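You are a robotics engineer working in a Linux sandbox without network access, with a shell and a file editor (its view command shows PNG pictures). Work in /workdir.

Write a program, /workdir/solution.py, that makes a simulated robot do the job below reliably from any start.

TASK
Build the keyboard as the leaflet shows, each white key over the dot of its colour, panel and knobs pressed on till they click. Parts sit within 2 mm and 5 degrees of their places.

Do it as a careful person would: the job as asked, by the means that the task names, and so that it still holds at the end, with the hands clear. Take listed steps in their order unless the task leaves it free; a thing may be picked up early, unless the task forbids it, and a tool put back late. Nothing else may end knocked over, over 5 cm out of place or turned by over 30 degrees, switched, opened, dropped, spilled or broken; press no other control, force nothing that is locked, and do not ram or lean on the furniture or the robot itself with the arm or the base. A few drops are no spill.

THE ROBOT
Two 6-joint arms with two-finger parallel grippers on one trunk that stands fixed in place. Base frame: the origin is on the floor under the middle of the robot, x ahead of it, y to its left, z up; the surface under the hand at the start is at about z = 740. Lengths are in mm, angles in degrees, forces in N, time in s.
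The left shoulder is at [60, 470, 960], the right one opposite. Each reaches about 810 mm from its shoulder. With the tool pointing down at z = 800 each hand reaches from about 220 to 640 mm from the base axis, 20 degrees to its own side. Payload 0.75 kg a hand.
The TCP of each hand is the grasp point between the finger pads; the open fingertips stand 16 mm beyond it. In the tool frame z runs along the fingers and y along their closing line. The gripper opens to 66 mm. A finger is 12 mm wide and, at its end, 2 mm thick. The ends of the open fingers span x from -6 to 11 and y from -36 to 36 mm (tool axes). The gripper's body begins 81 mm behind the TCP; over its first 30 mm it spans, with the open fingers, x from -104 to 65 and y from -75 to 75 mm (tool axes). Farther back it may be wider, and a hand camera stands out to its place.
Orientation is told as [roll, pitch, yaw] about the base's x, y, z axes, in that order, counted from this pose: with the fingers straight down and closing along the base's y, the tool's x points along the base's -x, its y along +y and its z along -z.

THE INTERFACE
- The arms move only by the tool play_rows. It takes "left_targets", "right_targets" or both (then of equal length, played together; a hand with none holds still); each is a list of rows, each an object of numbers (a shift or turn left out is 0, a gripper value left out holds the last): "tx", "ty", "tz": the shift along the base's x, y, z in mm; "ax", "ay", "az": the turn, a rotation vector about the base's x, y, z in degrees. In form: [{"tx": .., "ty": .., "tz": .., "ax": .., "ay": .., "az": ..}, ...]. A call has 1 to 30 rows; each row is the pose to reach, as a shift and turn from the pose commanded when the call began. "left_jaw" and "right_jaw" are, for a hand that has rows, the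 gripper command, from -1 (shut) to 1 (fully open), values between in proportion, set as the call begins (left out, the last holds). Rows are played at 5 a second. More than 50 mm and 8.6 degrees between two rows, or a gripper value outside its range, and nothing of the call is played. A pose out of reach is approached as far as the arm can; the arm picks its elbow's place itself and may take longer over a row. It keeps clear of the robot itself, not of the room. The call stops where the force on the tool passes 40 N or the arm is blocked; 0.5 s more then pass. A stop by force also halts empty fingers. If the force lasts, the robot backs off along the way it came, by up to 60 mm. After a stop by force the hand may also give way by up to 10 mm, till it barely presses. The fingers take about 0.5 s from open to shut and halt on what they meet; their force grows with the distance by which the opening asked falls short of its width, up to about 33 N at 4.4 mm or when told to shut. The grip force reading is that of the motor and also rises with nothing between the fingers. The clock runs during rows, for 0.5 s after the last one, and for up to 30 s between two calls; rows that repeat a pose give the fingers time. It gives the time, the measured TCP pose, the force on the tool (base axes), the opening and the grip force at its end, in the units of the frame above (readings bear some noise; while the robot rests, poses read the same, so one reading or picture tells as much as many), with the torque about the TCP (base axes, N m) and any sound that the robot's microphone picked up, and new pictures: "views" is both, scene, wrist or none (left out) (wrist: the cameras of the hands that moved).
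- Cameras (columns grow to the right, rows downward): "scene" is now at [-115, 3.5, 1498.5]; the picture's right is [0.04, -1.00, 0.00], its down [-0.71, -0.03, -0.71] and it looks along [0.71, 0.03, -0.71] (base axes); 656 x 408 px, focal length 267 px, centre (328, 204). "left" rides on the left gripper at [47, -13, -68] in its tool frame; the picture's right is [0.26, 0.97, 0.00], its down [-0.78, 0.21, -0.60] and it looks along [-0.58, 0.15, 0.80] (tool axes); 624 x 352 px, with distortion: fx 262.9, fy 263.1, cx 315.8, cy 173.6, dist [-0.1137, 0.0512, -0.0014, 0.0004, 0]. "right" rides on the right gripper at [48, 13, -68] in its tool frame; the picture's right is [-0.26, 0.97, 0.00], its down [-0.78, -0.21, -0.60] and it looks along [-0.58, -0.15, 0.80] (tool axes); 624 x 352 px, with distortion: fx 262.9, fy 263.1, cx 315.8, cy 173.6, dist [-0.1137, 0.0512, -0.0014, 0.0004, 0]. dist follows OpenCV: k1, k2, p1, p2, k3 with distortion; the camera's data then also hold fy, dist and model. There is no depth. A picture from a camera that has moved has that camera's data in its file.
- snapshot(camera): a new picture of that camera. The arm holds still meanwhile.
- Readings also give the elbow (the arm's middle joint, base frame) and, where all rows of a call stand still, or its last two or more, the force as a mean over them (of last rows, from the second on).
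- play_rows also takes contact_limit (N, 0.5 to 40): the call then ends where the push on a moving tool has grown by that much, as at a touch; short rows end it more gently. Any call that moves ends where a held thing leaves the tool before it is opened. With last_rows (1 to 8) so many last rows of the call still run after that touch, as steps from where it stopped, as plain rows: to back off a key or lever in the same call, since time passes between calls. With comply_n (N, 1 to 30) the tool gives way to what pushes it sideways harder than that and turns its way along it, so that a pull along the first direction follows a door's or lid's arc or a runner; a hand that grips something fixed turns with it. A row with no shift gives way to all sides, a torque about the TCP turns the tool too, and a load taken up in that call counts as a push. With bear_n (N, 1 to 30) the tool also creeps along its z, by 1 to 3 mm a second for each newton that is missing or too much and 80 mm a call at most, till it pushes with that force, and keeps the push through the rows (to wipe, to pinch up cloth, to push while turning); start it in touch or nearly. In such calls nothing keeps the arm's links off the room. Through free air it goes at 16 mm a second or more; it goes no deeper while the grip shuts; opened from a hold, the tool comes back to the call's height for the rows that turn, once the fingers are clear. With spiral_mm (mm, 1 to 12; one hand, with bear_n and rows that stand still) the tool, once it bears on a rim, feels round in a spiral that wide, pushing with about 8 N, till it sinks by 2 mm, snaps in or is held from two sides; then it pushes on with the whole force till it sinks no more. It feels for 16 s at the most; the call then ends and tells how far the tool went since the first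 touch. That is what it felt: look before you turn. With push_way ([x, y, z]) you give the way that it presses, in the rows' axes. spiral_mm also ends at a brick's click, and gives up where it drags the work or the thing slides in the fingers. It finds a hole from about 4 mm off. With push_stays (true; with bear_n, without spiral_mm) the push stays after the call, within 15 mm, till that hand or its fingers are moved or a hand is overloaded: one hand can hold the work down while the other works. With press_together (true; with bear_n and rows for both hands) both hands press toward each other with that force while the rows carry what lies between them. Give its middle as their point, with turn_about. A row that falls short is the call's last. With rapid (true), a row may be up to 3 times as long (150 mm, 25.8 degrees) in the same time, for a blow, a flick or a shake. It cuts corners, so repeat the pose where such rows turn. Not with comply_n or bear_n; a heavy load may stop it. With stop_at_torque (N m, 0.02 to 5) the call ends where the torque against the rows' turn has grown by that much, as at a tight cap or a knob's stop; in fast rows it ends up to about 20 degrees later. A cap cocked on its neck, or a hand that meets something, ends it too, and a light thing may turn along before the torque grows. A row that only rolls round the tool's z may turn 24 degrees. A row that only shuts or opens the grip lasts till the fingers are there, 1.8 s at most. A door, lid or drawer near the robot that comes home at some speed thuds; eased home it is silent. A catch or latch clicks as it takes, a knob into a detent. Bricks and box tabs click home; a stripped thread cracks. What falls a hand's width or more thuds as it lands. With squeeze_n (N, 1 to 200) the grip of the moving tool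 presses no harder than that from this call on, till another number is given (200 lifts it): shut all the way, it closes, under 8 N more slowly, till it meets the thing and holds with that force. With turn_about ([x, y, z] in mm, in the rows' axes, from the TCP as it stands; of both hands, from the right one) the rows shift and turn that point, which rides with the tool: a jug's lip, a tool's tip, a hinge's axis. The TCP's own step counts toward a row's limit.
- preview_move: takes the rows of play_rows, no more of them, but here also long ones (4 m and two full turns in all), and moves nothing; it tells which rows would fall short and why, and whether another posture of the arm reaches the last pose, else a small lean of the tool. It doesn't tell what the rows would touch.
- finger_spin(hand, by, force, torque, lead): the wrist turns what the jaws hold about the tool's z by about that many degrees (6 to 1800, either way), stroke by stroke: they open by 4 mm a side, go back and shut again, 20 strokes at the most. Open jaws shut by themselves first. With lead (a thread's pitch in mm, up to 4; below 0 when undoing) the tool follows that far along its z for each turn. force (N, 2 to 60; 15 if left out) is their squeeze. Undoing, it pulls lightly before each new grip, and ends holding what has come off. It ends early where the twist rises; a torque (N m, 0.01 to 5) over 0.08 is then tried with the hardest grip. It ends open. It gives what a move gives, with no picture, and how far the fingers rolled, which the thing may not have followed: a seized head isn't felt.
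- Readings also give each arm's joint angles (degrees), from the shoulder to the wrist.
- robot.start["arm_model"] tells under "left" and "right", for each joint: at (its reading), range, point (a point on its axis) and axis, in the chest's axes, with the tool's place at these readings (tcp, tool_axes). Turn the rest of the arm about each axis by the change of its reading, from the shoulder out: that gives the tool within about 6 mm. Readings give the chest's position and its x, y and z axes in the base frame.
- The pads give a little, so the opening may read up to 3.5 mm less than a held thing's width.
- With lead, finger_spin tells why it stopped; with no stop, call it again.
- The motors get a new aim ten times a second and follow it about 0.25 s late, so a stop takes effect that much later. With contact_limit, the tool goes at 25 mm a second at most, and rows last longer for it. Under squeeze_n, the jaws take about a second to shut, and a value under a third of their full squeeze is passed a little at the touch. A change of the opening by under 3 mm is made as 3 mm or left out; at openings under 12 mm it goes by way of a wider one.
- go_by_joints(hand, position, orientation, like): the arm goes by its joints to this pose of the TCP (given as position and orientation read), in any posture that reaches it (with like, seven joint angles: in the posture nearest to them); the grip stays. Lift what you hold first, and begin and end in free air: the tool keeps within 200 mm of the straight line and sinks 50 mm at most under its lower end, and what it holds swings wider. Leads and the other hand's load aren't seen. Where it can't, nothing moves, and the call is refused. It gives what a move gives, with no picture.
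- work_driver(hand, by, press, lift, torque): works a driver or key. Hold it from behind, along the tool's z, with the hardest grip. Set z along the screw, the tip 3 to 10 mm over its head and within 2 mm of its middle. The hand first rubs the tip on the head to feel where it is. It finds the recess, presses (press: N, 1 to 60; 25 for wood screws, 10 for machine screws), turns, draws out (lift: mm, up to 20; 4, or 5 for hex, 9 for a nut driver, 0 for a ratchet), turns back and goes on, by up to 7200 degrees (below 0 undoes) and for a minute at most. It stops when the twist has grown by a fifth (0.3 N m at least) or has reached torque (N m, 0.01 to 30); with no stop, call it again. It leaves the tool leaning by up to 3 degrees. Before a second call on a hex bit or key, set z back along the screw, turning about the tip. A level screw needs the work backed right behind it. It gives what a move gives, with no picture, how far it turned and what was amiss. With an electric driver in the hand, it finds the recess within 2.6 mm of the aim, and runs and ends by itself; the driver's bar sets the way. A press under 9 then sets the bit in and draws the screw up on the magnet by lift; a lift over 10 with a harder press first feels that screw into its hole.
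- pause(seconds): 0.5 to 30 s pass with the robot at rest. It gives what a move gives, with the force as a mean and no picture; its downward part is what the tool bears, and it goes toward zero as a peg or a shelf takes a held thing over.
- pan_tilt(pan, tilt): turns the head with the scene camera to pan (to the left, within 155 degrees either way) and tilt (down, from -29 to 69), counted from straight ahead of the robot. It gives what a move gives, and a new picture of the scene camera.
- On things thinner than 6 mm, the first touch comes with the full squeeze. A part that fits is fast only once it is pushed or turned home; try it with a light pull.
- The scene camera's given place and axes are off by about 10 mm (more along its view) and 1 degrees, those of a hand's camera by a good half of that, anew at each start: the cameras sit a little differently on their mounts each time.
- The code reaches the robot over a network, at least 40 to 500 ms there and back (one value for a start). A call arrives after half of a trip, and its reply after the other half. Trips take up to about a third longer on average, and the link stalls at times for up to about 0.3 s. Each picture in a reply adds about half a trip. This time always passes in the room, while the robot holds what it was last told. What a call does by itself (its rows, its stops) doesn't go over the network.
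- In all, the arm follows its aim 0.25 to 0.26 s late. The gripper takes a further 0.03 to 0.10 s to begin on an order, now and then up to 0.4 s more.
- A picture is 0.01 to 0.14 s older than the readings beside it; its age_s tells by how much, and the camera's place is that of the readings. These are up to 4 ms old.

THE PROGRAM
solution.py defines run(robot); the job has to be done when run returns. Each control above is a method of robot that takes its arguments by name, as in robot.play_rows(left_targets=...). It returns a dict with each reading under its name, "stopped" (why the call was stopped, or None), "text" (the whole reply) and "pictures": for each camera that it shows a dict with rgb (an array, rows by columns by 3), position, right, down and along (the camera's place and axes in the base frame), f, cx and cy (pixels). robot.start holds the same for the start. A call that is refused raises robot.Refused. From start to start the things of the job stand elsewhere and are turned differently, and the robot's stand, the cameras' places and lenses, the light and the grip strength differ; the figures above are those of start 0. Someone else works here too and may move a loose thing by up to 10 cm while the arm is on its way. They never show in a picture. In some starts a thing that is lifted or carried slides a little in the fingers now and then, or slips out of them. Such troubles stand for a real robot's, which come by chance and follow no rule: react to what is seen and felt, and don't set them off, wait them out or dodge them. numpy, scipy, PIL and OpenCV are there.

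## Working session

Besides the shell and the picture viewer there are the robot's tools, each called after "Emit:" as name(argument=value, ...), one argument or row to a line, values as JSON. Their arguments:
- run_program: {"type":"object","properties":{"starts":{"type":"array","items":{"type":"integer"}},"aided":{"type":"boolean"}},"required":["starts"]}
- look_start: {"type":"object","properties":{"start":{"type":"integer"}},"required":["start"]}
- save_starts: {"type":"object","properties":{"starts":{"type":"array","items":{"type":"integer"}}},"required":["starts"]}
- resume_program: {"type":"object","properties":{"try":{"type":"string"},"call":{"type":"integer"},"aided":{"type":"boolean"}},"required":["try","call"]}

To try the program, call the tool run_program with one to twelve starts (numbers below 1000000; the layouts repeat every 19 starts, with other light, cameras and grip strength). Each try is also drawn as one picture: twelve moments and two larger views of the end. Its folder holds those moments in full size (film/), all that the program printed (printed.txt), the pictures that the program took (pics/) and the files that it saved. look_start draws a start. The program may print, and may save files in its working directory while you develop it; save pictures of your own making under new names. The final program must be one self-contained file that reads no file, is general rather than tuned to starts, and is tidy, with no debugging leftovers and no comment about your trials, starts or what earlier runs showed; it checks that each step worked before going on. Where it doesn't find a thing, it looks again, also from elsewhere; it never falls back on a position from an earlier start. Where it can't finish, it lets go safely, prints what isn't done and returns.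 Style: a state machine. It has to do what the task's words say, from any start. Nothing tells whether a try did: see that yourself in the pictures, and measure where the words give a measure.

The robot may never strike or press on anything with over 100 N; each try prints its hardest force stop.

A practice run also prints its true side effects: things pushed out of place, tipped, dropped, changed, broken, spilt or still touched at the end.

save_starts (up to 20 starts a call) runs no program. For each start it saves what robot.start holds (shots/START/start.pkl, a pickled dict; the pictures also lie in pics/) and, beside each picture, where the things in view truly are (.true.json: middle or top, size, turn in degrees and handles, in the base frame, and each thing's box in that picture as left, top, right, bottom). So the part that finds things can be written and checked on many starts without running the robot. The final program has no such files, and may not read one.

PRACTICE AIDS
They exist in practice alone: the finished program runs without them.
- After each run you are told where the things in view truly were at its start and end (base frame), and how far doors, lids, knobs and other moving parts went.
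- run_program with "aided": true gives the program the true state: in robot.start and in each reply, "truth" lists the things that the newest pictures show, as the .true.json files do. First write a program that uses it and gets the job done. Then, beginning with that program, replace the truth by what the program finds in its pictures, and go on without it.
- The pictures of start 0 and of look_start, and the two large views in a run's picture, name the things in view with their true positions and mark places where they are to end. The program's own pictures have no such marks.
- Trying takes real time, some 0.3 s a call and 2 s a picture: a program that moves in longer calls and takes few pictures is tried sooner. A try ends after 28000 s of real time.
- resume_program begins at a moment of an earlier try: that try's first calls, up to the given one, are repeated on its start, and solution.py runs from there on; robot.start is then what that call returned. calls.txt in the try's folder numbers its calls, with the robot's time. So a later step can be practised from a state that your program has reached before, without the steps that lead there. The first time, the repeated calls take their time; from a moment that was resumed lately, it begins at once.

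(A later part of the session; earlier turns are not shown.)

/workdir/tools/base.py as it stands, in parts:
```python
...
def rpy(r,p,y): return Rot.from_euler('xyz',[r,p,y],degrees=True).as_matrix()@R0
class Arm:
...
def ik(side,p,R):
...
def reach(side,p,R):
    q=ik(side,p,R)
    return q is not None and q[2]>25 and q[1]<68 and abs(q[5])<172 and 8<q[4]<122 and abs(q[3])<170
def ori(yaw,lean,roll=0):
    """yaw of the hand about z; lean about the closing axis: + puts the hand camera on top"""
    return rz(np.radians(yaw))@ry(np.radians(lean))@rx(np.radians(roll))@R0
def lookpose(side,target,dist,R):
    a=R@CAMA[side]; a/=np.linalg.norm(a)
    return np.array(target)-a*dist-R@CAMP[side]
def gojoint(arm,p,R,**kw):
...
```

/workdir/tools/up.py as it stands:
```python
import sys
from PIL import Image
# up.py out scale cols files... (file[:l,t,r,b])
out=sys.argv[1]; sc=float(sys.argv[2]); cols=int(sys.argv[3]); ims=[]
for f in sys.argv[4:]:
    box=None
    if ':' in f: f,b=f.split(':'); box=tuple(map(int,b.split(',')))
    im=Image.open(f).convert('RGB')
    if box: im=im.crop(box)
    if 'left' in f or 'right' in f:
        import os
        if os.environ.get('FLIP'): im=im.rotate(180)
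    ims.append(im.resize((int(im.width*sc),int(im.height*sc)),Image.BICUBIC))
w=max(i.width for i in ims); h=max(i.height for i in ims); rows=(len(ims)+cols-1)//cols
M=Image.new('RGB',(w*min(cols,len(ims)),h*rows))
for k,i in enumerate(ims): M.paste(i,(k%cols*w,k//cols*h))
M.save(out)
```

View /workdir/v/a.png

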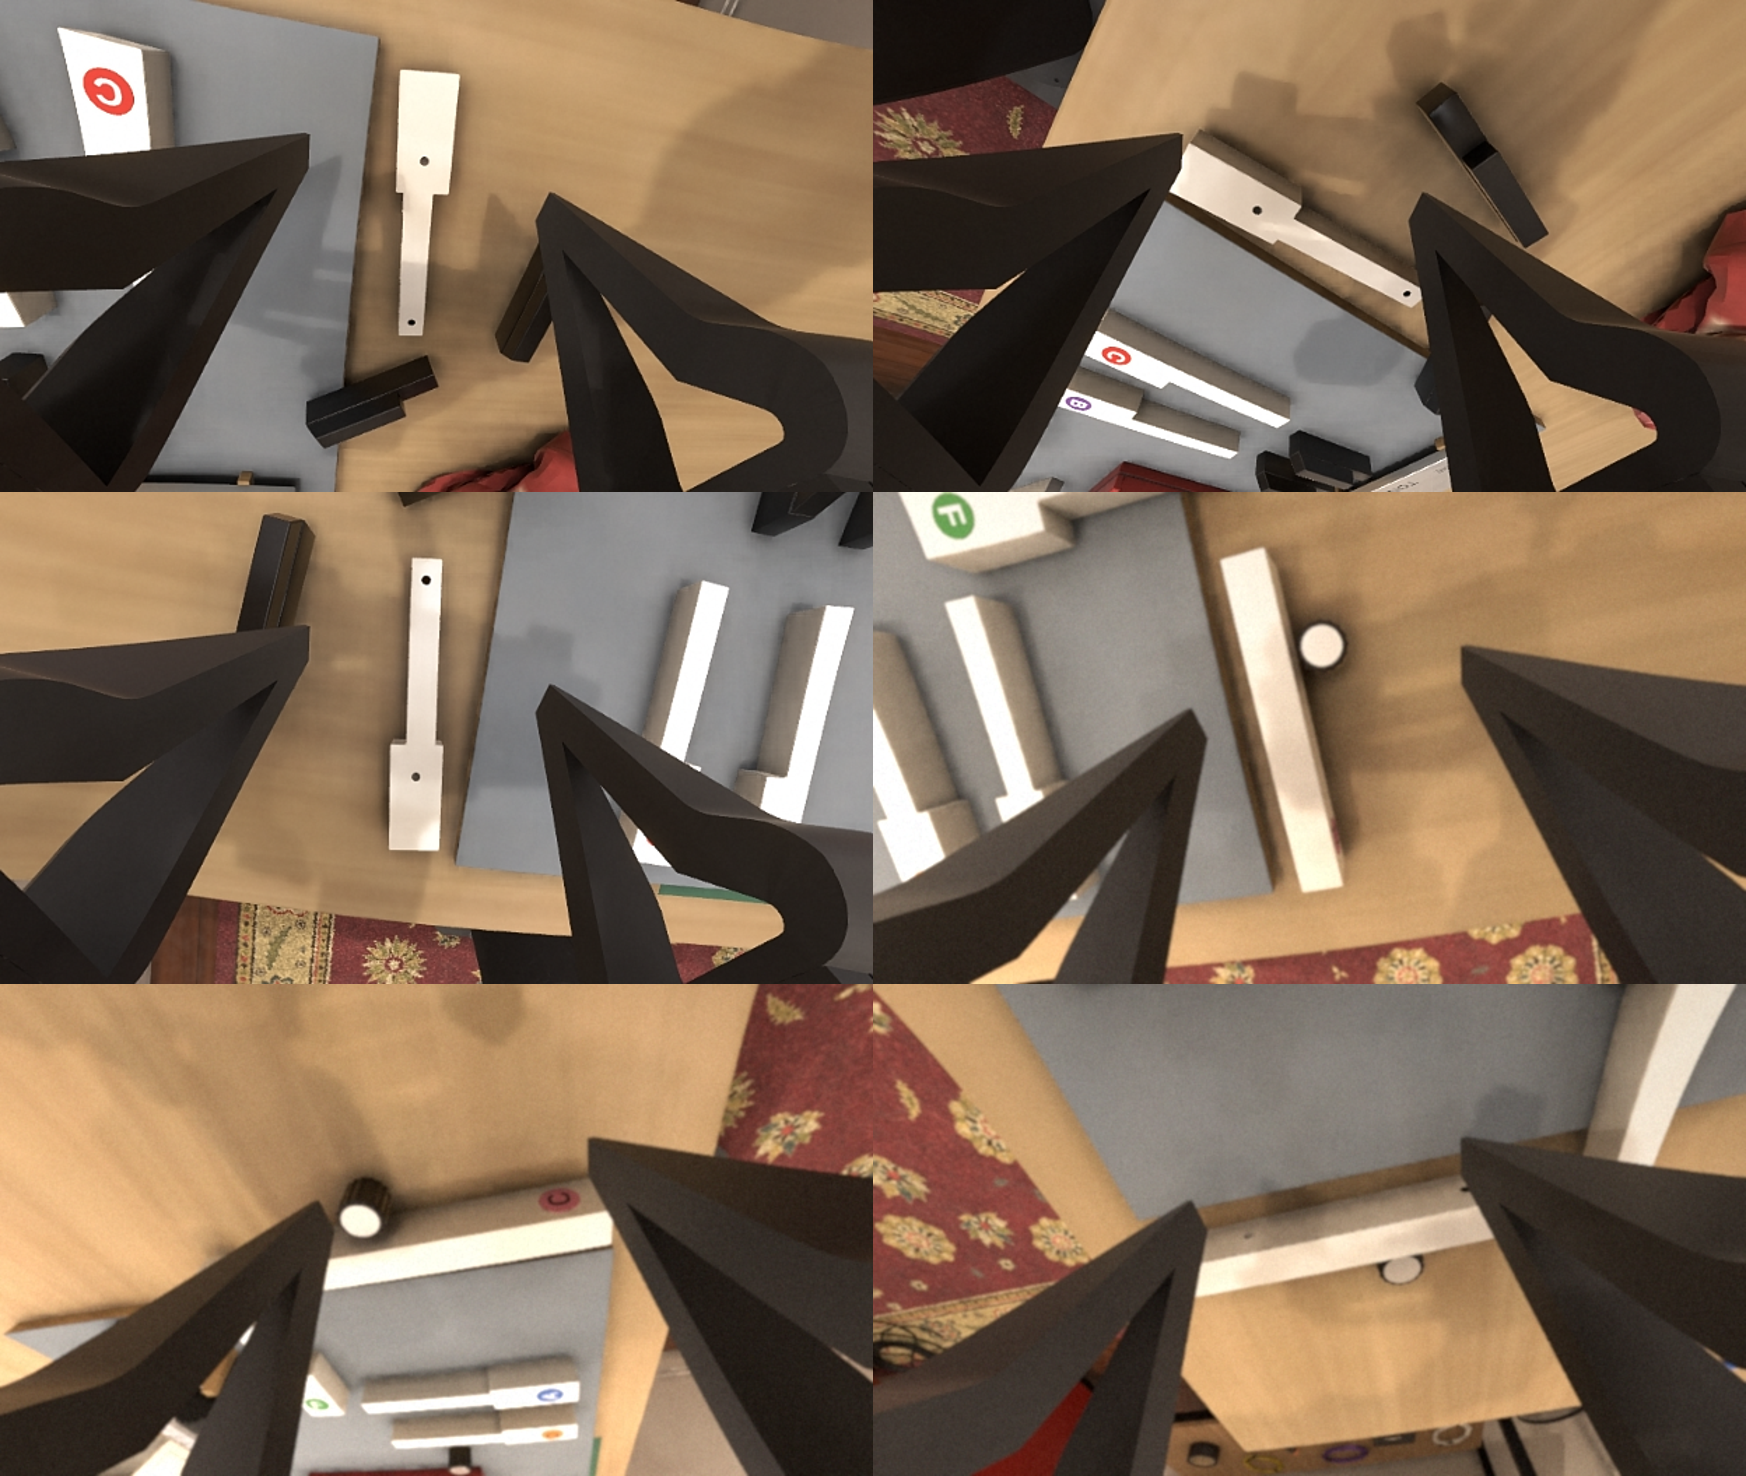

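View /workdir/v/b.png

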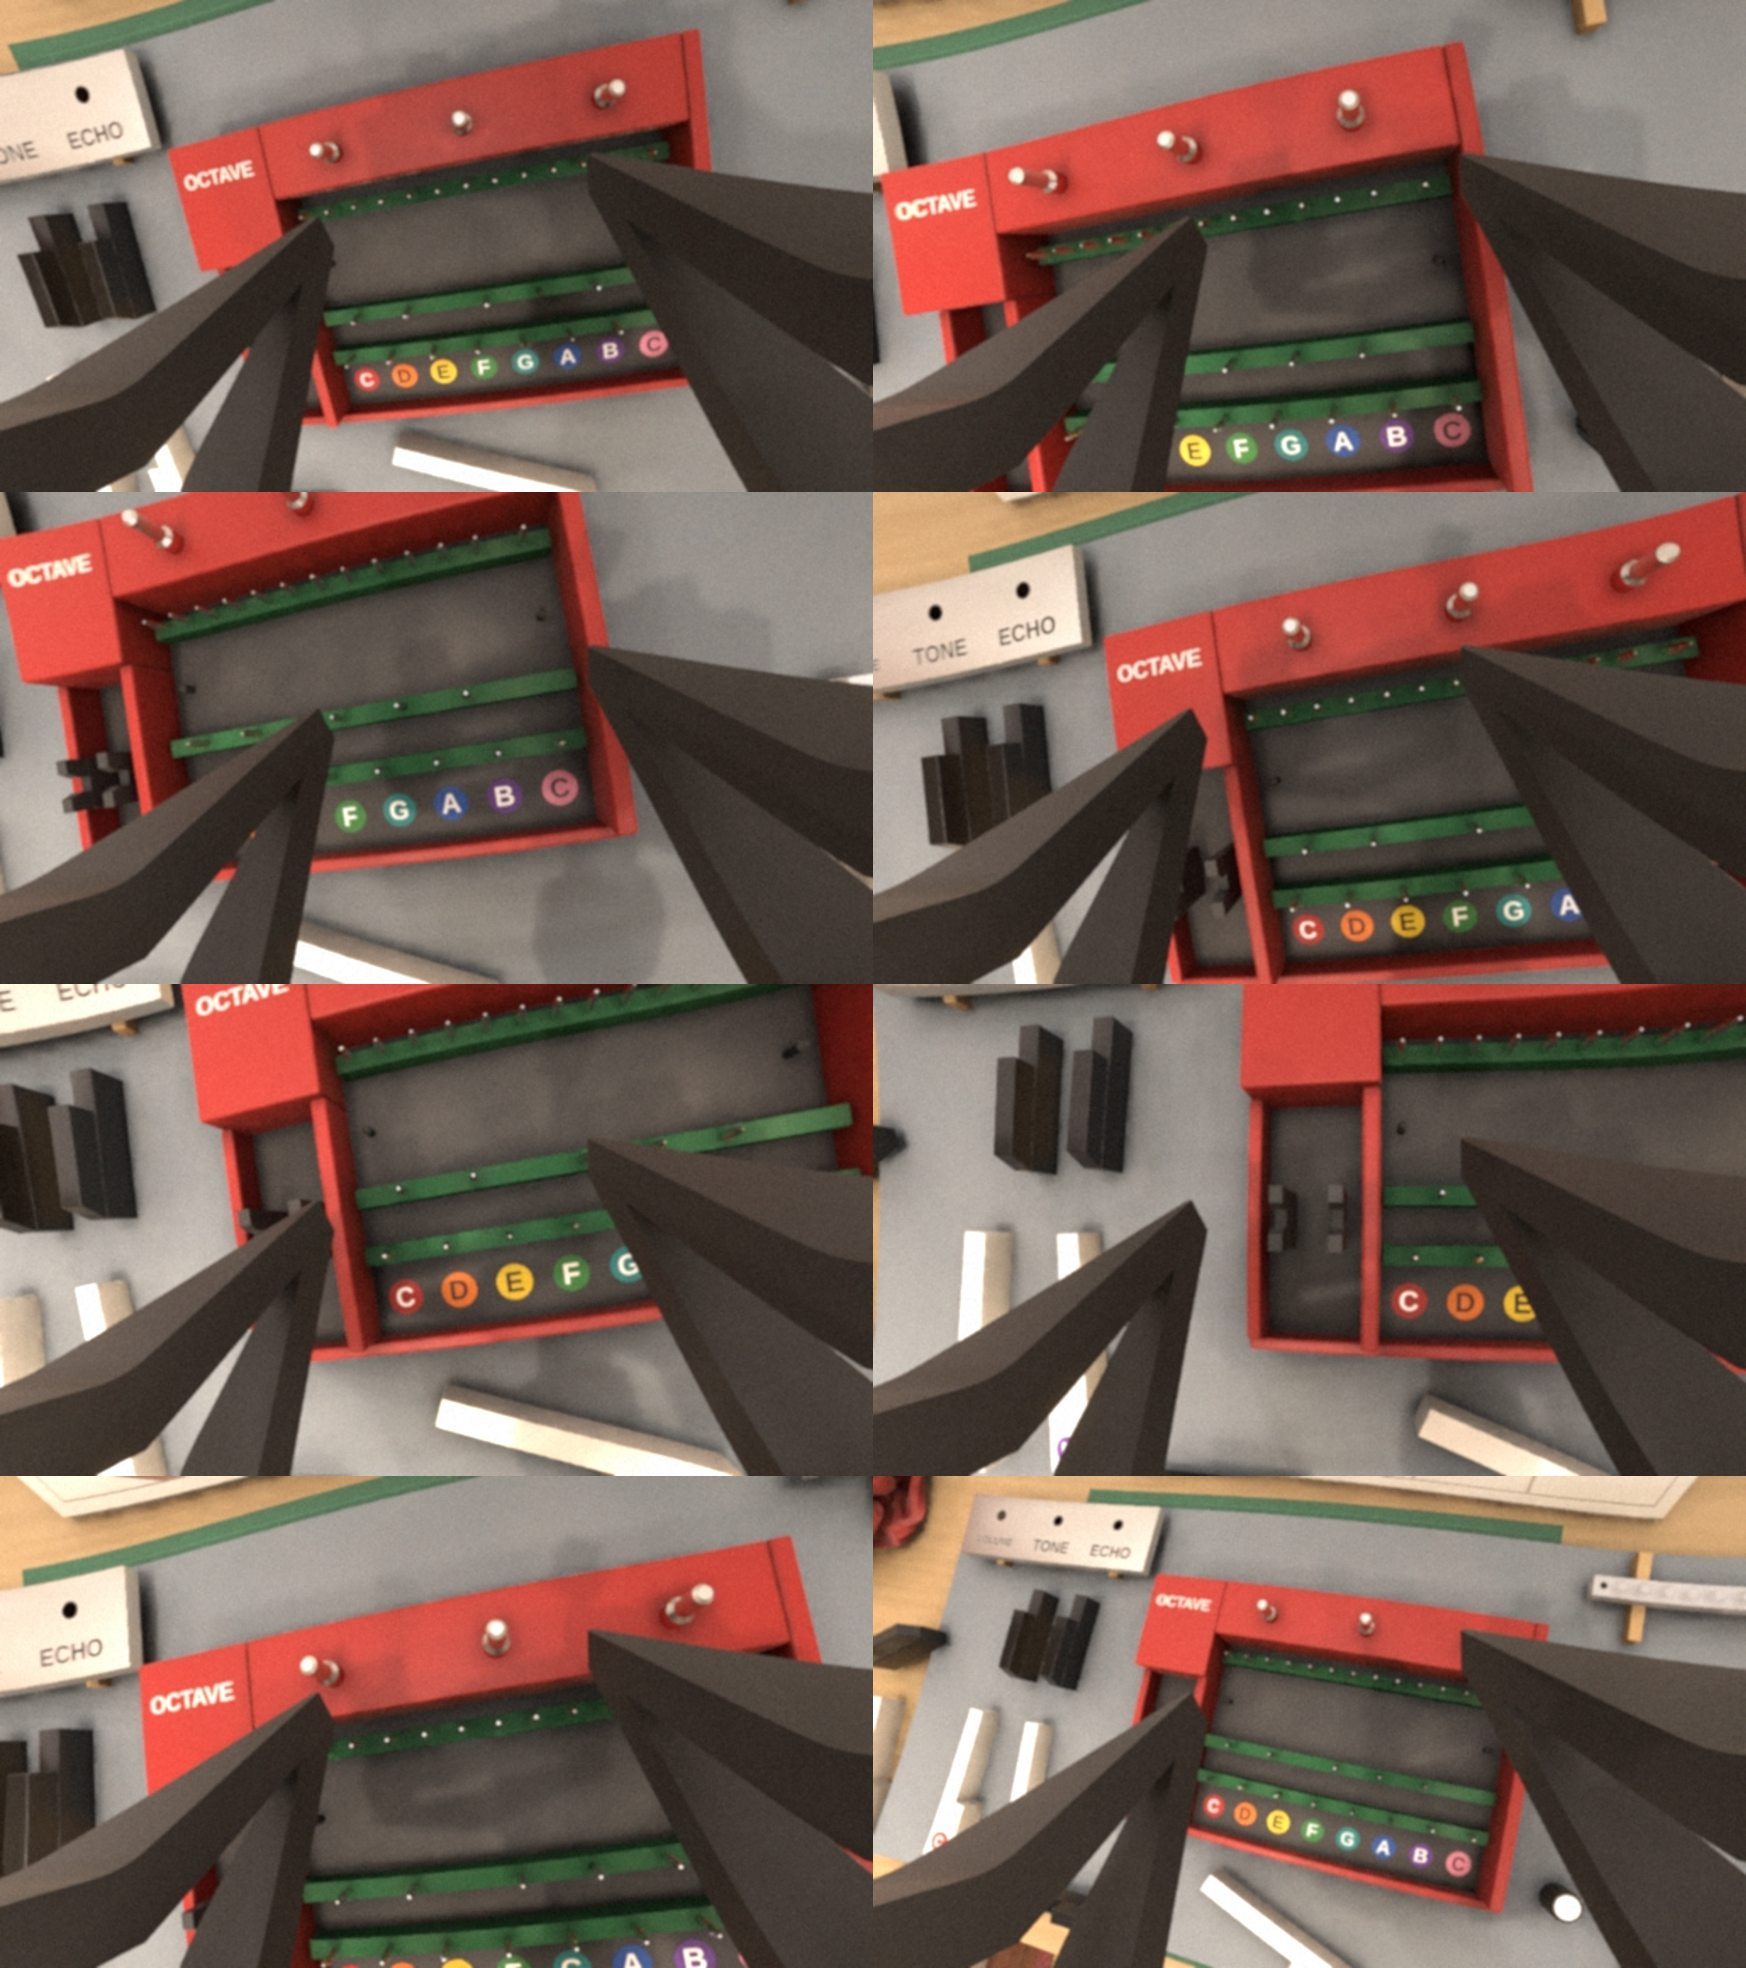

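```bash
cd /workdir; cat tools/base.py > solution.py; cat >> solution.py <<'E'
def run(robot):
    L=Arm(robot,'left'); Rr=Arm(robot,'right')
    log=[]
    def lk(a,t,d,R,zmin=828):
        p=lookpose(a.side,t,d,R)
        if not reach(a.side,p,R) or p[2]<zmin: print('skip',t,d,p,ik(a.side,p,R)); return
        r=gojoint(a,p,R,views='wrist'); r=dict(r); r['cmd']=(p,R); r['side']=a.side; log.append(r); print(len(log),np.round(r[a.side+'_position']-p,1),r['stopped'])
    gojoint(L,np.array([330,400,1000.]),rpy(0,0,0))
    gojoint(Rr,np.array([400,-350,950.]),rpy(0,0,0))
    c=np.array([470,-110,760])
    for t,d,o in [((-20,0,0),230,(0,0)),((-30,0,0),180,(0,10)),((20,-50,0),180,(0,0)),((0,40,0),190,(0,-10)),((50,0,25),160,(0,-20)),((-30,90,10),170,(0,-15)),((-20,0,0),200,(45,0)),((0,0,0),200,(90,0)),((-20,80,10),160,(90,-10)),((40,0,20),160,(90,-10)),((0,0,0),220,(135,20)),((0,0,0),220,(180,30)),((-20,0,0),180,(180,30)),((-20,0,0),180,(180,10)),
        ((20,-60,0),170,(180,40)),((-40,-60,0),170,(180,40)),((20,40,0),170,(180,40)),((-40,40,0),170,(180,40)),((-40,100,0),160,(190,40)),((40,0,20),150,(180,45)),((0,0,0),260,(200,45)),((0,0,0),200,(230,35)),((-20,0,0),200,(270,20)),((-20,90,0),170,(270,35)),((-20,0,0),200,(270,0)),((0,0,0),200,(315,0))]:
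        lk(Rr,c+t,d,ori(*o))
    for t,d,o in [([580,-360,765],160,(0,0)),([495,-430,771],150,(0,0)),([495,-430,771],150,(90,0)),([580,-360,765],160,(90,20)),([580,-360,765],170,(180,35)),([495,-430,771],140,(180,35)),([400,-420,760],130,(180,25))]:
        lk(Rr,t,d,ori(*o),805)
    gojoint(Rr,np.array([330,-400,1000.]),ori(180,30))
    for t,d,o in [([577,140,765],170,(0,0)),([487,76,765],150,(0,0)),([487,76,765],150,(-90,0)),([577,140,765],200,(180,40)),([487,76,765],150,(180,35)),([350,140,760],170,(180,30)),([350,300,760],150,(180,20)),([470,326,756],150,(180,30)),([440,-40,760],200,(160,45))]:
        lk(L,t,d,ori(*o),805)
    pickle.dump(log,open('log.pkl','wb'))
E
```

```text
(no output)
```

Emit:
run_program(
  starts=[0],
  aided=true,
)

```text
start 0: the program ran to its end; ended at 106 s after 42 calls; force stops 0; side effects: none; picture: runs/006_start0/film.png
truly, at the start (base frame, mm): red dot piano key middle [355.0, 170.0, 757.0], turned -93.0 degrees; black piano key middle [487.0, 55.0, 762.0], turned -88.0 degrees; orange dot piano key middle [312.0, -494.0, 755.0], turned 165.0 degrees; black piano key middle [487.0, 98.0, 762.0], turned -92.0 degrees; yellow dot piano key middle [583.0, -58.0, 757.0], turned -178.0 degrees; green dot piano key middle [450.0, -325.0, 757.0], turned 174.0 degrees; black piano key middle [356.0, 261.0, 762.0], turned -55.0 degrees; teal dot piano key middle [470.0, 326.0, 748.0], turned -6.0 degrees; black piano key middle [498.0, 225.0, 762.0], turned -110.0 degrees; blue dot piano key middle [438.0, -526.0, 748.0], turned -85.0 degrees; black piano key middle [338.0, 332.0, 753.0], turned 62.0 degrees; purple dot piano key middle [337.0, 104.0, 757.0], turned -85.0 degrees; pink dot piano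 key middle [355.0, -280.0, 757.0], turned -89.0 degrees; contact strip middle [580.0, -360.0, 761.0], turned -90.0 degrees; modulation wheel middle [495.0, -430.0, 771.0], turned -90.0 degrees; control panel middle [577.0, 140.0, 761.0], turned -90.0 degrees
truly, at the end (base frame, mm): red dot piano key middle [355.0, 170.0, 757.0], turned -93.0 degrees; black piano key middle [487.0, 55.0, 762.0], turned -88.0 degrees; orange dot piano key middle [312.0, -494.0, 755.0], turned 165.0 degrees; black piano key middle [487.0, 98.0, 762.0], turned -92.0 degrees; yellow dot piano key middle [583.0, -58.0, 757.0], turned -178.0 degrees; green dot piano key middle [451.0, -334.0, 757.0], turned 176.0 degrees; black piano key middle [356.0, 261.0, 762.0], turned -55.0 degrees; blue dot piano key middle [438.0, -526.0, 748.0], turned -85.0 degrees; black piano key middle [338.0, 332.0, 753.0], turned 62.0 degrees; purple dot piano key middle [337.0, 104.0, 757.0], turned -85.0 degrees; pink dot piano key middle [355.0, -280.0, 757.0], turned -89.0 degrees; contact strip middle [580.0, -360.0, 761.0], turned -90.0 degrees; modulation wheel middle [495.0, -430.0, 771.0], turned -90.0 degrees; control panel middle [577.0, 140.0, 761.0], turned -90.0 degrees; ribbed knob middle [530.0, -304.0, 757.0], turned 107.0 degrees; ribbed knob middle [382.0, -450.0, 757.0], turned 10.0 degrees
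1 [-1.8 -2.9  1.2] None
2 [-1.  -3.   1.1] None
3 [ -4.7  -5.1 -13.3] None
4 [-3.3 -6.2 -0.4] None
skip [ 520 -110  785] 160 [457.30846237 -98.9867891  826.10779269] [ 48.43403456  38.28995501  80.50928384 -19.71390537  49.34173067
  59.80060354]
skip [440 -20 770] 170 [373.45265706  -7.48596342 822.64497607] [ 60.49168242  44.88855426  67.58148535 -14.94500844  60.85772359
  67.03877514]
5 [ -4.1  -2.2 -13.4] None
6 [-3.8 -1.6  0.1] None
skip [450 -30 770] 160 [438.9867891  -84.60081902 821.36954422] [ 42.78176533  41.65443929  73.22987421   8.58960609  58.57459712
 -51.28382004]
7 [-5.4 -4.6 -1. ] None
8 [ -4.5  -4.3 -14. ] None
9 [ -2.7  -3.4 -17.9] None
10 [ 0.  -4.5 -4.3] None
11 [-3.8 -3.  -0.1] None
12 [ -2.6  -4.8 -14.1] None
13 [ -0.9  -4.1 -11.7] None
14 [-1.3 -5.4 -1. ] None
15 [ -1.6  -4.6 -15.6] None
16 [-0.9 -6.6 -0.2] None
17 [ -4.7  -2.7 -20. ] None
18 [ -1.6   0.3 -14.5] None
19 [-4.6 -2.9 -0.6] None
20 [-2.3 -4.6 -1.6] None
21 [-0.3 -2.8  1.8] None
22 [-0.7 -3.8 -1. ] None
23 [ -2.2  -6.8 -22.4] None
24 [ -6.2  -2.3 -13.4] None
25 [-5.1 -0.1 -7.3] None
26 [-5.4  0.7  1.9] None
27 [-6.1 -1.3  1.9] None
28 [ -5.2  -0.9 -16.4] None
skip [495, -430, 771] 140 [ 496.95973673 -438.01155954  826.16156615] [   5.66603761   16.7993176   126.36563118  -58.82275065    3.79511367
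 -116.58666455]
skip [400, -420, 760] 130 [ 409.63199784 -426.51073386  804.27624477] [   9.31164352   10.90023953  138.40717279  -33.33059299    7.1490014
 -138.42192426]
29 [-3.7  4.8 -0.6] None
30 [ -7.9   6.7 -17.9] None
31 [ -6.9   4.4 -16.8] None
32 [ -4.3   2.4 -19.3] None
33 [-0.7  0.9  5.6] None
34 [-0.9  6.5 -6.2] None
35 [-4.2  2.8 -1.5] None
36 [-8.8  3.2  4.5] None
37 [-3.9  5.9  0.8] None
```

```bash
cd /workdir; python3 - <<'E'
import pickle,cv2
L=pickle.load(open('/workdir/runs/006_start0/log.pkl','rb'))
for i,r in enumerate(L):
    cv2.imwrite(f'/workdir/v/r6_{i:02d}.png',r['pictures'][r['side']]['rgb'][...,::-1])
seen=set()
for r in L:
    for t in r['truth']:
        if t['name'] not in seen and 'key' not in t['name']: seen.add(t['name']); print(t)
E
python3 tools/up.py v/a.png 2.6 1 v/r6_05.png v/r6_20.png
```

```text
{'name': 'contact strip', 'centre': [580.0, -360.0, 761.0], 'size': [184.0, 14.0, 9.0], 'yaw': -90.0, 'tilt': 0, 'foot_top_z': [757.0, 766.0]}
{'name': 'modulation wheel', 'centre': [495.0, -430.0, 771.0], 'size': [28.0, 40.0, 40.0], 'yaw': -90.0, 'tilt': 15, 'foot_top_z': [746.0, 795.0]}
{'name': 'control panel', 'centre': [577.0, 140.0, 761.0], 'size': [188.0, 55.0, 8.0], 'yaw': -90.0, 'tilt': 0, 'foot_top_z': [757.0, 765.0]}
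```

View /workdir/v/a.png

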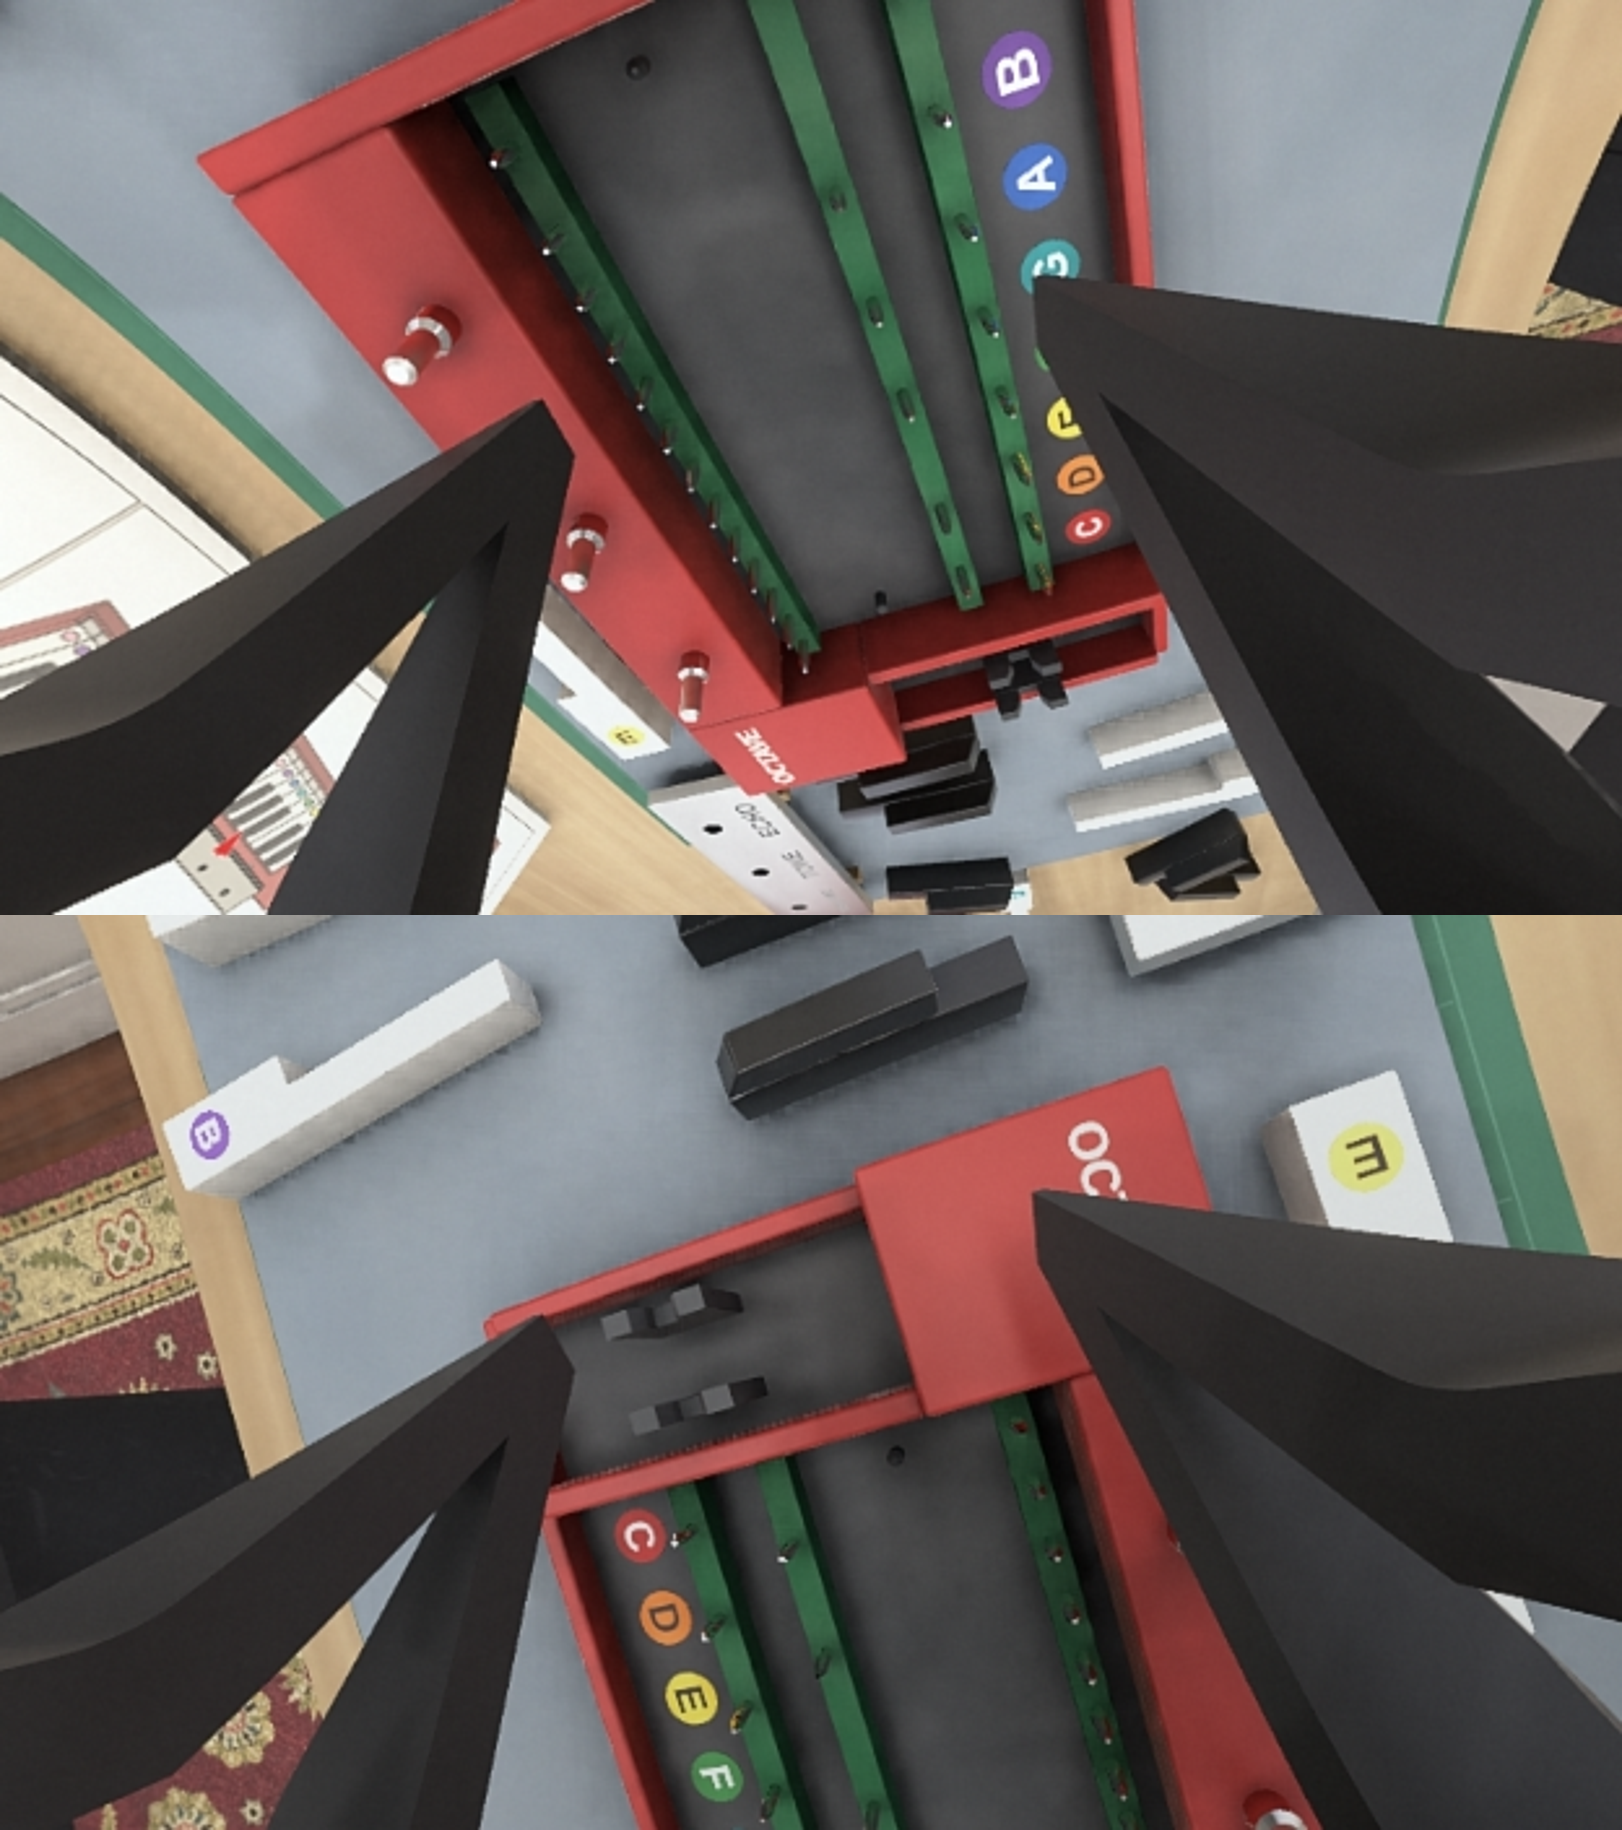

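```bash
cd /workdir; cat > tools/ba0.py <<'E'
import sys; sys.path.insert(0,'tools')
from base import *
import json
from scipy.optimize import least_squares
K=dict(f=262.9,fy=263.1,cx=315.8,cy=173.6,d=[-0.1137,0.0512,-0.0014,0.0004,0])
def proj(X):
    x,y=X[:,0]/X[:,2],X[:,1]/X[:,2]; r2=x*x+y*y; k1,k2,p1,p2,_=K['d']; g=1+k1*r2+k2*r2*r2
    return np.c_[K['f']*(x*g+2*p1*x*y+p2*(r2+2*x*x))+K['cx'],K['fy']*(y*g+p1*(r2+2*y*y)+2*p2*x*y)+K['cy']]
P0=dict(xf=-20,xfi=-15,zfw=14,yl=140,yr=-104,yri=-96,zrw=35,zlw=20,ydl=102,ydr=96,xd=112,xb=145,zd=35,xo=85,zo=35,xs=130,ys=60,zs=55,x1=18,x2=42,zr=12,xp=75,yp=87,zp=12)
def pts(p):
    g=type('o',(),p); d={}
    for i in range(8): d['d%d'%i]=(0,(3.5-i)*23.5,0)
    d.update(fl=(g.xf,g.yl,g.zfw),fr=(g.xf,g.yr,g.zfw),rwo=(g.xfi,g.yr,g.zrw),rwi=(g.xfi,g.yri,g.zrw),lw=(g.xfi,g.yl,g.zlw),dl=(g.xfi,g.ydl,g.zlw),dr=(g.xfi,g.ydr,g.zlw),
      kfl=(g.xd,g.ydr,g.zd),kbl=(g.xb,g.ydr,g.zd),kfr=(g.xd,g.yri,g.zd),ofr=(g.xo,g.ydr,g.zo),ofl=(g.xo,g.yl,g.zo),obl=(g.xb,g.yl,g.zo),rbo=(g.xb,g.yr,g.zrw),rbi=(g.xb,g.yri,g.zrw),
      s0=(g.xs,g.ys,g.zs),s1=(g.xs,0,g.zs),s2=(g.xs,-g.ys,g.zs),pl=(g.xp,g.yp,g.zp),pr=(g.xp,-g.yp,g.zp),
      r1lf=(g.x1-4,94,g.zr),r1lb=(g.x1+4,94,g.zr),r1rb=(g.x1+4,-94,g.zr),r2rb=(g.x2+4,-94,g.zr),r2rf=(g.x2-4,-94,g.zr),r2lb=(g.x2+4,94,g.zr),r2lf=(g.x2-4,94,g.zr))
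    return d
A=dict(d0=(545,2198),d1=(613,2187),d2=(678,2176),d3=(742,2165),d4=(805,2153),d5=(865,2142),d6=(923,2131),d7=(978,2120),fl=(340,2298),fr=(1057,2168),rwo=(1085,2155),rwi=(1066,2157),lw=(333,2285),dl=(478,2266),dr=(497,2263),kfl=(465,1873),kbl=(462,1785),ofr=(461,1952),s0=(556,1797),s1=(733,1777),s2=(893,1764),r1lf=(503,2157),r1lb=(501,2137),r1rb=(1004,2052),r2rb=(987,1990),r2rf=(991,2008),pl=(513,1993))
A={k:(623-(v[0]/2.2-.5),351-((v[1]-1548)/2.2-.5)) for k,v in A.items()}
B=dict(d6=(1017,68),d5=(1035,177),d1=(1080,474),d0=(1087,526),rbo=(198,159),rbi=(231,194),kfr=(385,128),kfl=(781,707),ofr=(866,686),ofl=(906,759),obl=(752,794),s2=(400,371),s1=(573,581),s0=(689,715),pr=(636,66),pl=(881,598),r2lb=(962,610),r2lf=(983,604))
B={k:(v[0]/2.6-.5,v[1]/2.6-.5) for k,v in B.items()}
C=dict(d0=(639,1536),d1=(665,1617),d2=(691,1698),d3=(717,1776),ofl=(856,1171),ofr=(925,1416),obl=(1167,1067),pl=(896,1456),fl=(486,1325))
C={k:(v[0]/2.6-.5,(v[1]-915)/2.6-.5) for k,v in C.items()}
L=pickle.load(open('runs/006_start0/log.pkl','rb'))
cams=[json.load(open('runs/003_start0/pics/003_right.json')),L[5]['pictures']['right'],L[20]['pictures']['right']]
cams=[(np.array(c['position'])-[410,-130,755],np.c_[c['right'],c['down'],c['along']]) for c in cams]
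names=list(P0)
def res(v):
    p=pts(dict(zip(names,v))); out=[(v[:len(names)]-list(P0.values()))*.01]
    for i,O in enumerate((A,B,C)):
        w=v[len(names)+6*i:][:6]; R=Rot.from_rotvec(w[3:]).as_matrix()@cams[i][1]
        X=(np.array([p[k] for k in O])-cams[i][0]-w[:3])@R
        out.append((proj(X)-np.array(list(O.values()))).ravel())
    return np.concatenate(out)
s=least_squares(res,np.r_[list(P0.values()),np.zeros(18)],loss='soft_l1')
print({k:round(float(x),1) for k,x in zip(names,s.x)}); print(np.round(s.x[len(names):].reshape(3,6)*[1,1,1,57.3,57.3,57.3],1)); print(np.std(s.fun),np.abs(s.fun).max())
E
python3 tools/ba0.py
```

```text
{'xf': -20.4, 'xfi': -15.2, 'zfw': 10.4, 'yl': 148.4, 'yr': -102.2, 'yri': -95.1, 'zrw': 26.2, 'zlw': 16.3, 'ydl': 102.9, 'ydr': 96.6, 'xd': 113.9, 'xb': 148.5, 'zd': 26.7, 'xo': 84.7, 'zo': 27.2, 'xs': 128.2, 'ys': 59.9, 'zs': 46.7, 'x1': 19.3, 'x2': 44.1, 'zr': 9.6, 'xp': 73.4, 'yp': 86.3, 'zp': 2.1}
[[17.4  5.4 -6.5  1.2  1.  -3.5]
 [12.6  4.6 -9.3  1.1  1.9 -4.3]
 [29.2  0.2 -7.9  1.4  2.6 -4. ]]
0.46772616504910675 2.603298726399089
```

```bash
cd /workdir; cat > tools/edge.py <<'E'
import sys; sys.path.insert(0,'/workdir/tools')
from base import *
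from scipy.optimize import least_squares
from scipy.ndimage import map_coordinates
K=dict(f=262.9,fy=263.1,cx=315.8,cy=173.6,d=[-0.1137,0.0512,-0.0014,0.0004,0])
def proj(X,K=K):
    x,y=X[...,0]/X[...,2],X[...,1]/X[...,2]; r2=x*x+y*y; k1,k2,p1,p2,_=K['d']; g=1+k1*r2+k2*r2*r2
    return np.stack([K['f']*(x*g+2*p1*x*y+p2*(r2+2*x*x))+K['cx'],K['fy']*(y*g+p1*(r2+2*y*y)+2*p2*x*y)+K['cy']],-1)
def box_edges(lo,hi,n):
    lo,hi=np.array(lo,float),np.array(hi,float); P=[];T=[]
    for ax in range(3):
        a,b=[k for k in range(3) if k!=ax]; t=(np.arange(n[ax])+.5)/n[ax]
        for u in (lo[a],hi[a]):
            for v in (lo[b],hi[b]):
                p=np.zeros((n[ax],3)); p[:,ax]=lo[ax]+t*(hi[ax]-lo[ax]); p[:,a]=u; p[:,b]=v; P.append(p); T.append(np.tile(np.eye(3)[ax],(n[ax],1)))
    return np.concatenate(P),np.concatenate(T)
def circle(c,r,n):
    a=np.arange(n)*2*np.pi/n
    return np.array(c)+r*np.c_[np.cos(a),np.sin(a),0*a],np.c_[-np.sin(a),np.cos(a),0*a]
def hidden(P,cam,boxes,eps=.15):
    d=cam-P; d[np.abs(d)<1e-9]=1e-9; h=np.zeros(len(P),bool)
    for lo,hi in boxes:
        a=(np.array(lo)+eps-P)/d; b=(np.array(hi)-eps-P)/d
        t0=np.minimum(a,b).max(1); t1=np.maximum(a,b).min(1)
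        h|=(t1>np.maximum(t0,0))&(t0<1)
    return h
def search(img,uv,nr,w,thr=6):
    s=np.arange(-w-1,w+1.01,.5); tg=np.c_[-nr[:,1],nr[:,0]]; pr=0
    for o in (-1,0,1):
        xy=(uv[:,None]+s[None,:,None]*nr[:,None]+o*tg[:,None]).astype(np.float32)
        pr=pr+cv2.remap(img,xy[...,0],xy[...,1],cv2.INTER_CUBIC)/3
    g=np.linalg.norm(pr[:,2:]-pr[:,:-2],axis=2); s=s[1:-1]
    gw=g*np.exp(-.5*(s/w)**2); pk=(g[:,1:-1]>=g[:,2:])&(g[:,1:-1]>=g[:,:-2]); k=np.argmax(gw[:,1:-1]*pk,1)+1; i=np.arange(len(k))
    a,b,c=g[i,k-1],g[i,k],g[i,k+1]; off=s[k]+.25*(a-c)/np.minimum(a-2*b+c,-1e-6)
    return off,(b>thr)&pk[i,k-1],b
def fingermask(ims):
    m=np.percentile(np.array([i.max(2) for i in ims]),85,axis=0)<95
    m=cv2.morphologyEx(m.astype(np.uint8),cv2.MORPH_OPEN,np.ones((3,3),np.uint8))
    return cv2.dilate(m,np.ones((11,11),np.uint8))>0
def draw(rgb,uv,ok=None,sc=2.6):
    im=cv2.resize(rgb[...,::-1],None,fx=sc,fy=sc,interpolation=cv2.INTER_CUBIC)
    for i,p in enumerate(uv): cv2.circle(im,tuple(np.round(((p+.5)*sc-.5)*16).astype(int)),20,(0,255,255) if ok is None or ok[i] else (255,0,255),-1,cv2.LINE_AA,4)
    return im
E
cat > tools/ba1.py <<'E'
from edge import *
P0={'xf': -20.4, 'xfi': -15.2, 'zfw': 10.4, 'yl': 148.4,'yli':143, 'yr': -102.2, 'yri': -95.1, 'zrw': 26.2, 'zlw': 16.3,'zdv':16.3, 'ydl': 102.9, 'ydr': 96.6,'yo':96., 'xd': 113.9, 'xb': 148.5, 'zd': 26.7, 'xo': 84.7, 'zo': 27.2,
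 'x1a': 15.3,'x1b':23.3, 'x2a': 40.1,'x2b':48.1,'x3a':102,'x3b':110,'zr1': 9.6,'zr2':9.6,'zr3':9.6,'rd':8.3,'zb':-6,'yd':0}
def model(p):
    g=type('o',(),p)
    B=[((g.xf,g.yr,g.zb),(g.xfi,g.yl,g.zfw)),((g.xfi,g.yr,g.zb),(g.xb,g.yri,g.zrw)),((g.xfi,g.yli,g.zb),(g.xo,g.yl,g.zlw)),((g.xfi,g.ydr,g.zb),(g.xo,g.ydl,g.zdv)),
       ((g.xo,g.yo,g.zb),(g.xb,g.yl,g.zo)),((g.xd,g.yri,g.zb),(g.xb,g.yo,g.zd)),((g.x1a,-95,0),(g.x1b,95,g.zr1)),((g.x2a,-95,0),(g.x2b,95,g.zr2)),((g.x3a,-95,0),(g.x3b,95,g.zr3))]
    N=[(1,50,2),(40,1,6),(25,1,3),(25,1,3),(16,14,6),(8,45,6),(1,45,1),(1,45,1),(1,45,1)]
    E=[box_edges(*b,n) for b,n in zip(B,N)]+[circle((0,(3.5-i)*23.5,0),g.rd,16) for i in range(8)]
    return np.concatenate([e[0] for e in E]),np.concatenate([e[1] for e in E]),B+[((g.xf+1,g.yr+1,g.zb),(g.xb-1,g.yl-1,0))]
def measure(img,mask,P,T,B,pos,R,w):
    X=(P-pos)@R; ok=(X[:,2]>20)&(np.abs(X[:,0])<1.5*X[:,2])&(np.abs(X[:,1])<.9*X[:,2])&~hidden(P,pos,B)
    i=np.nonzero(ok)[0]; uv=proj(X[i]); t=proj(X[i]+.5*T[i]@R)-uv; l=np.linalg.norm(t,axis=1); t/=l[:,None]; nr=np.c_[-t[:,1],t[:,0]]
    k=(uv>5).all(1)&(uv<[618,346]).all(1)&(l>.1); i,uv,nr=i[k],uv[k],nr[k]
    k=~mask[uv[:,1].astype(int),uv[:,0].astype(int)]; i,uv,nr=i[k],uv[k],nr[k]
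    off,ok,g=search(img,uv,nr,w,10)
    return i[ok],(uv+off[:,None]*nr)[ok],nr[ok]
def upd(c,w): return c[0]+w[:3],Rot.from_rotvec(w[3:]/100).as_matrix()@c[1]
def fitpose(img,mask,M,c,ws):
    for w in ws:
        i,uv,nr=measure(img,mask,*M,*c,w)
        def r(v):
            p,R=upd(c,v); return np.r_[((proj((M[0][i]-p)@R)-uv)*nr).sum(1),v*.05]
        s=least_squares(r,np.zeros(6),loss='cauchy',f_scale=w/3,max_nfev=8); c=upd(c,s.x)
    return c,(np.abs(s.fun)<.7).sum(),len(i)
if __name__=='__main__':
    L=pickle.load(open('runs/006_start0/log.pkl','rb'))
    mask=fingermask([r['pictures']['right']['rgb'] for r in L[:28]])
    V=[r['pictures']['right'] for r in L[:23]]
    ims=[v['rgb'].astype(np.float32) for v in V]
    M=model(P0); cams=[]; rng=np.random.default_rng(0)
    C=Rot.from_rotvec([1.2,1.5,-4],degrees=True).as_matrix()
    for v,im in zip(V,ims):
        c0=(C@(v['position']-[410,-130,755])+[8,8,-7],C@np.c_[v['right'],v['down'],v['along']]); best=None
        for k in range(25):
            c=upd(c0,rng.normal(size=6)*[9,9,3,1.5,1.5,1.5]*(k>0))
            o=fitpose(im,mask,M,c,[14,10,6,4,2.5])
            if best is None or o[1]>best[1]: best=o
            if best[1]>.55*best[2] and k>2: break
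        cams.append(best[0]); print(k,best[1:],np.round(best[0][0]-c0[0],1),flush=True)
    pickle.dump((cams,mask),open('v/cams0.pkl','wb'))
E
time python3 tools/ba1.py
```

```text
3 (np.int64(388), 687) [ 5.5 -3.7 -3.9]
7 (np.int64(252), 384) [25.   5.5  4. ]
3 (np.int64(200), 305) [ 0.3 13.7  4.9]
24 (np.int64(352), 678) [ 5.5 -3.5 -4. ]
3 (np.int64(387), 585) [ 7.8  2.  -0.3]
3 (np.int64(409), 714) [7.3 2.7 0.5]
13 (np.int64(228), 360) [9.3 9.8 2.9]
3 (np.int64(389), 656) [ 4.2 -0.8 -2.2]
3 (np.int64(349), 536) [ 7.9 -1.6 -2.1]
24 (np.int64(252), 553) [ 7.2 -5.9 -3.2]
5 (np.int64(304), 434) [11.   2.4 -6.2]
3 (np.int64(131), 230) [-2.3 -6.4 -9.6]
24 (np.int64(182), 431) [17.8  1.4  2.1]
3 (np.int64(169), 297) [22.9 -6.5  0.1]
3 (np.int64(220), 321) [14.2  0.7 -1.2]
3 (np.int64(174), 277) [-8.6 -4.  -5.1]
3 (np.int64(119), 194) [ 6.4 -3.7  5. ]
3 (np.int64(440), 734) [11.2 -8.  -4. ]
3 (np.int64(394), 631) [14.1 -3.3 -1.6]
24 (np.int64(425), 789) [ 8.7 -1.1 -1. ]
3 (np.int64(246), 407) [-6.2  0.3 13.7]
3 (np.int64(386), 673) [ 2.5 10.  -3. ]
3 (np.int64(373), 566) [8.8 0.  0.9]
real	0m9.747s
user	0m9.751s
sys	0m0.150s
```

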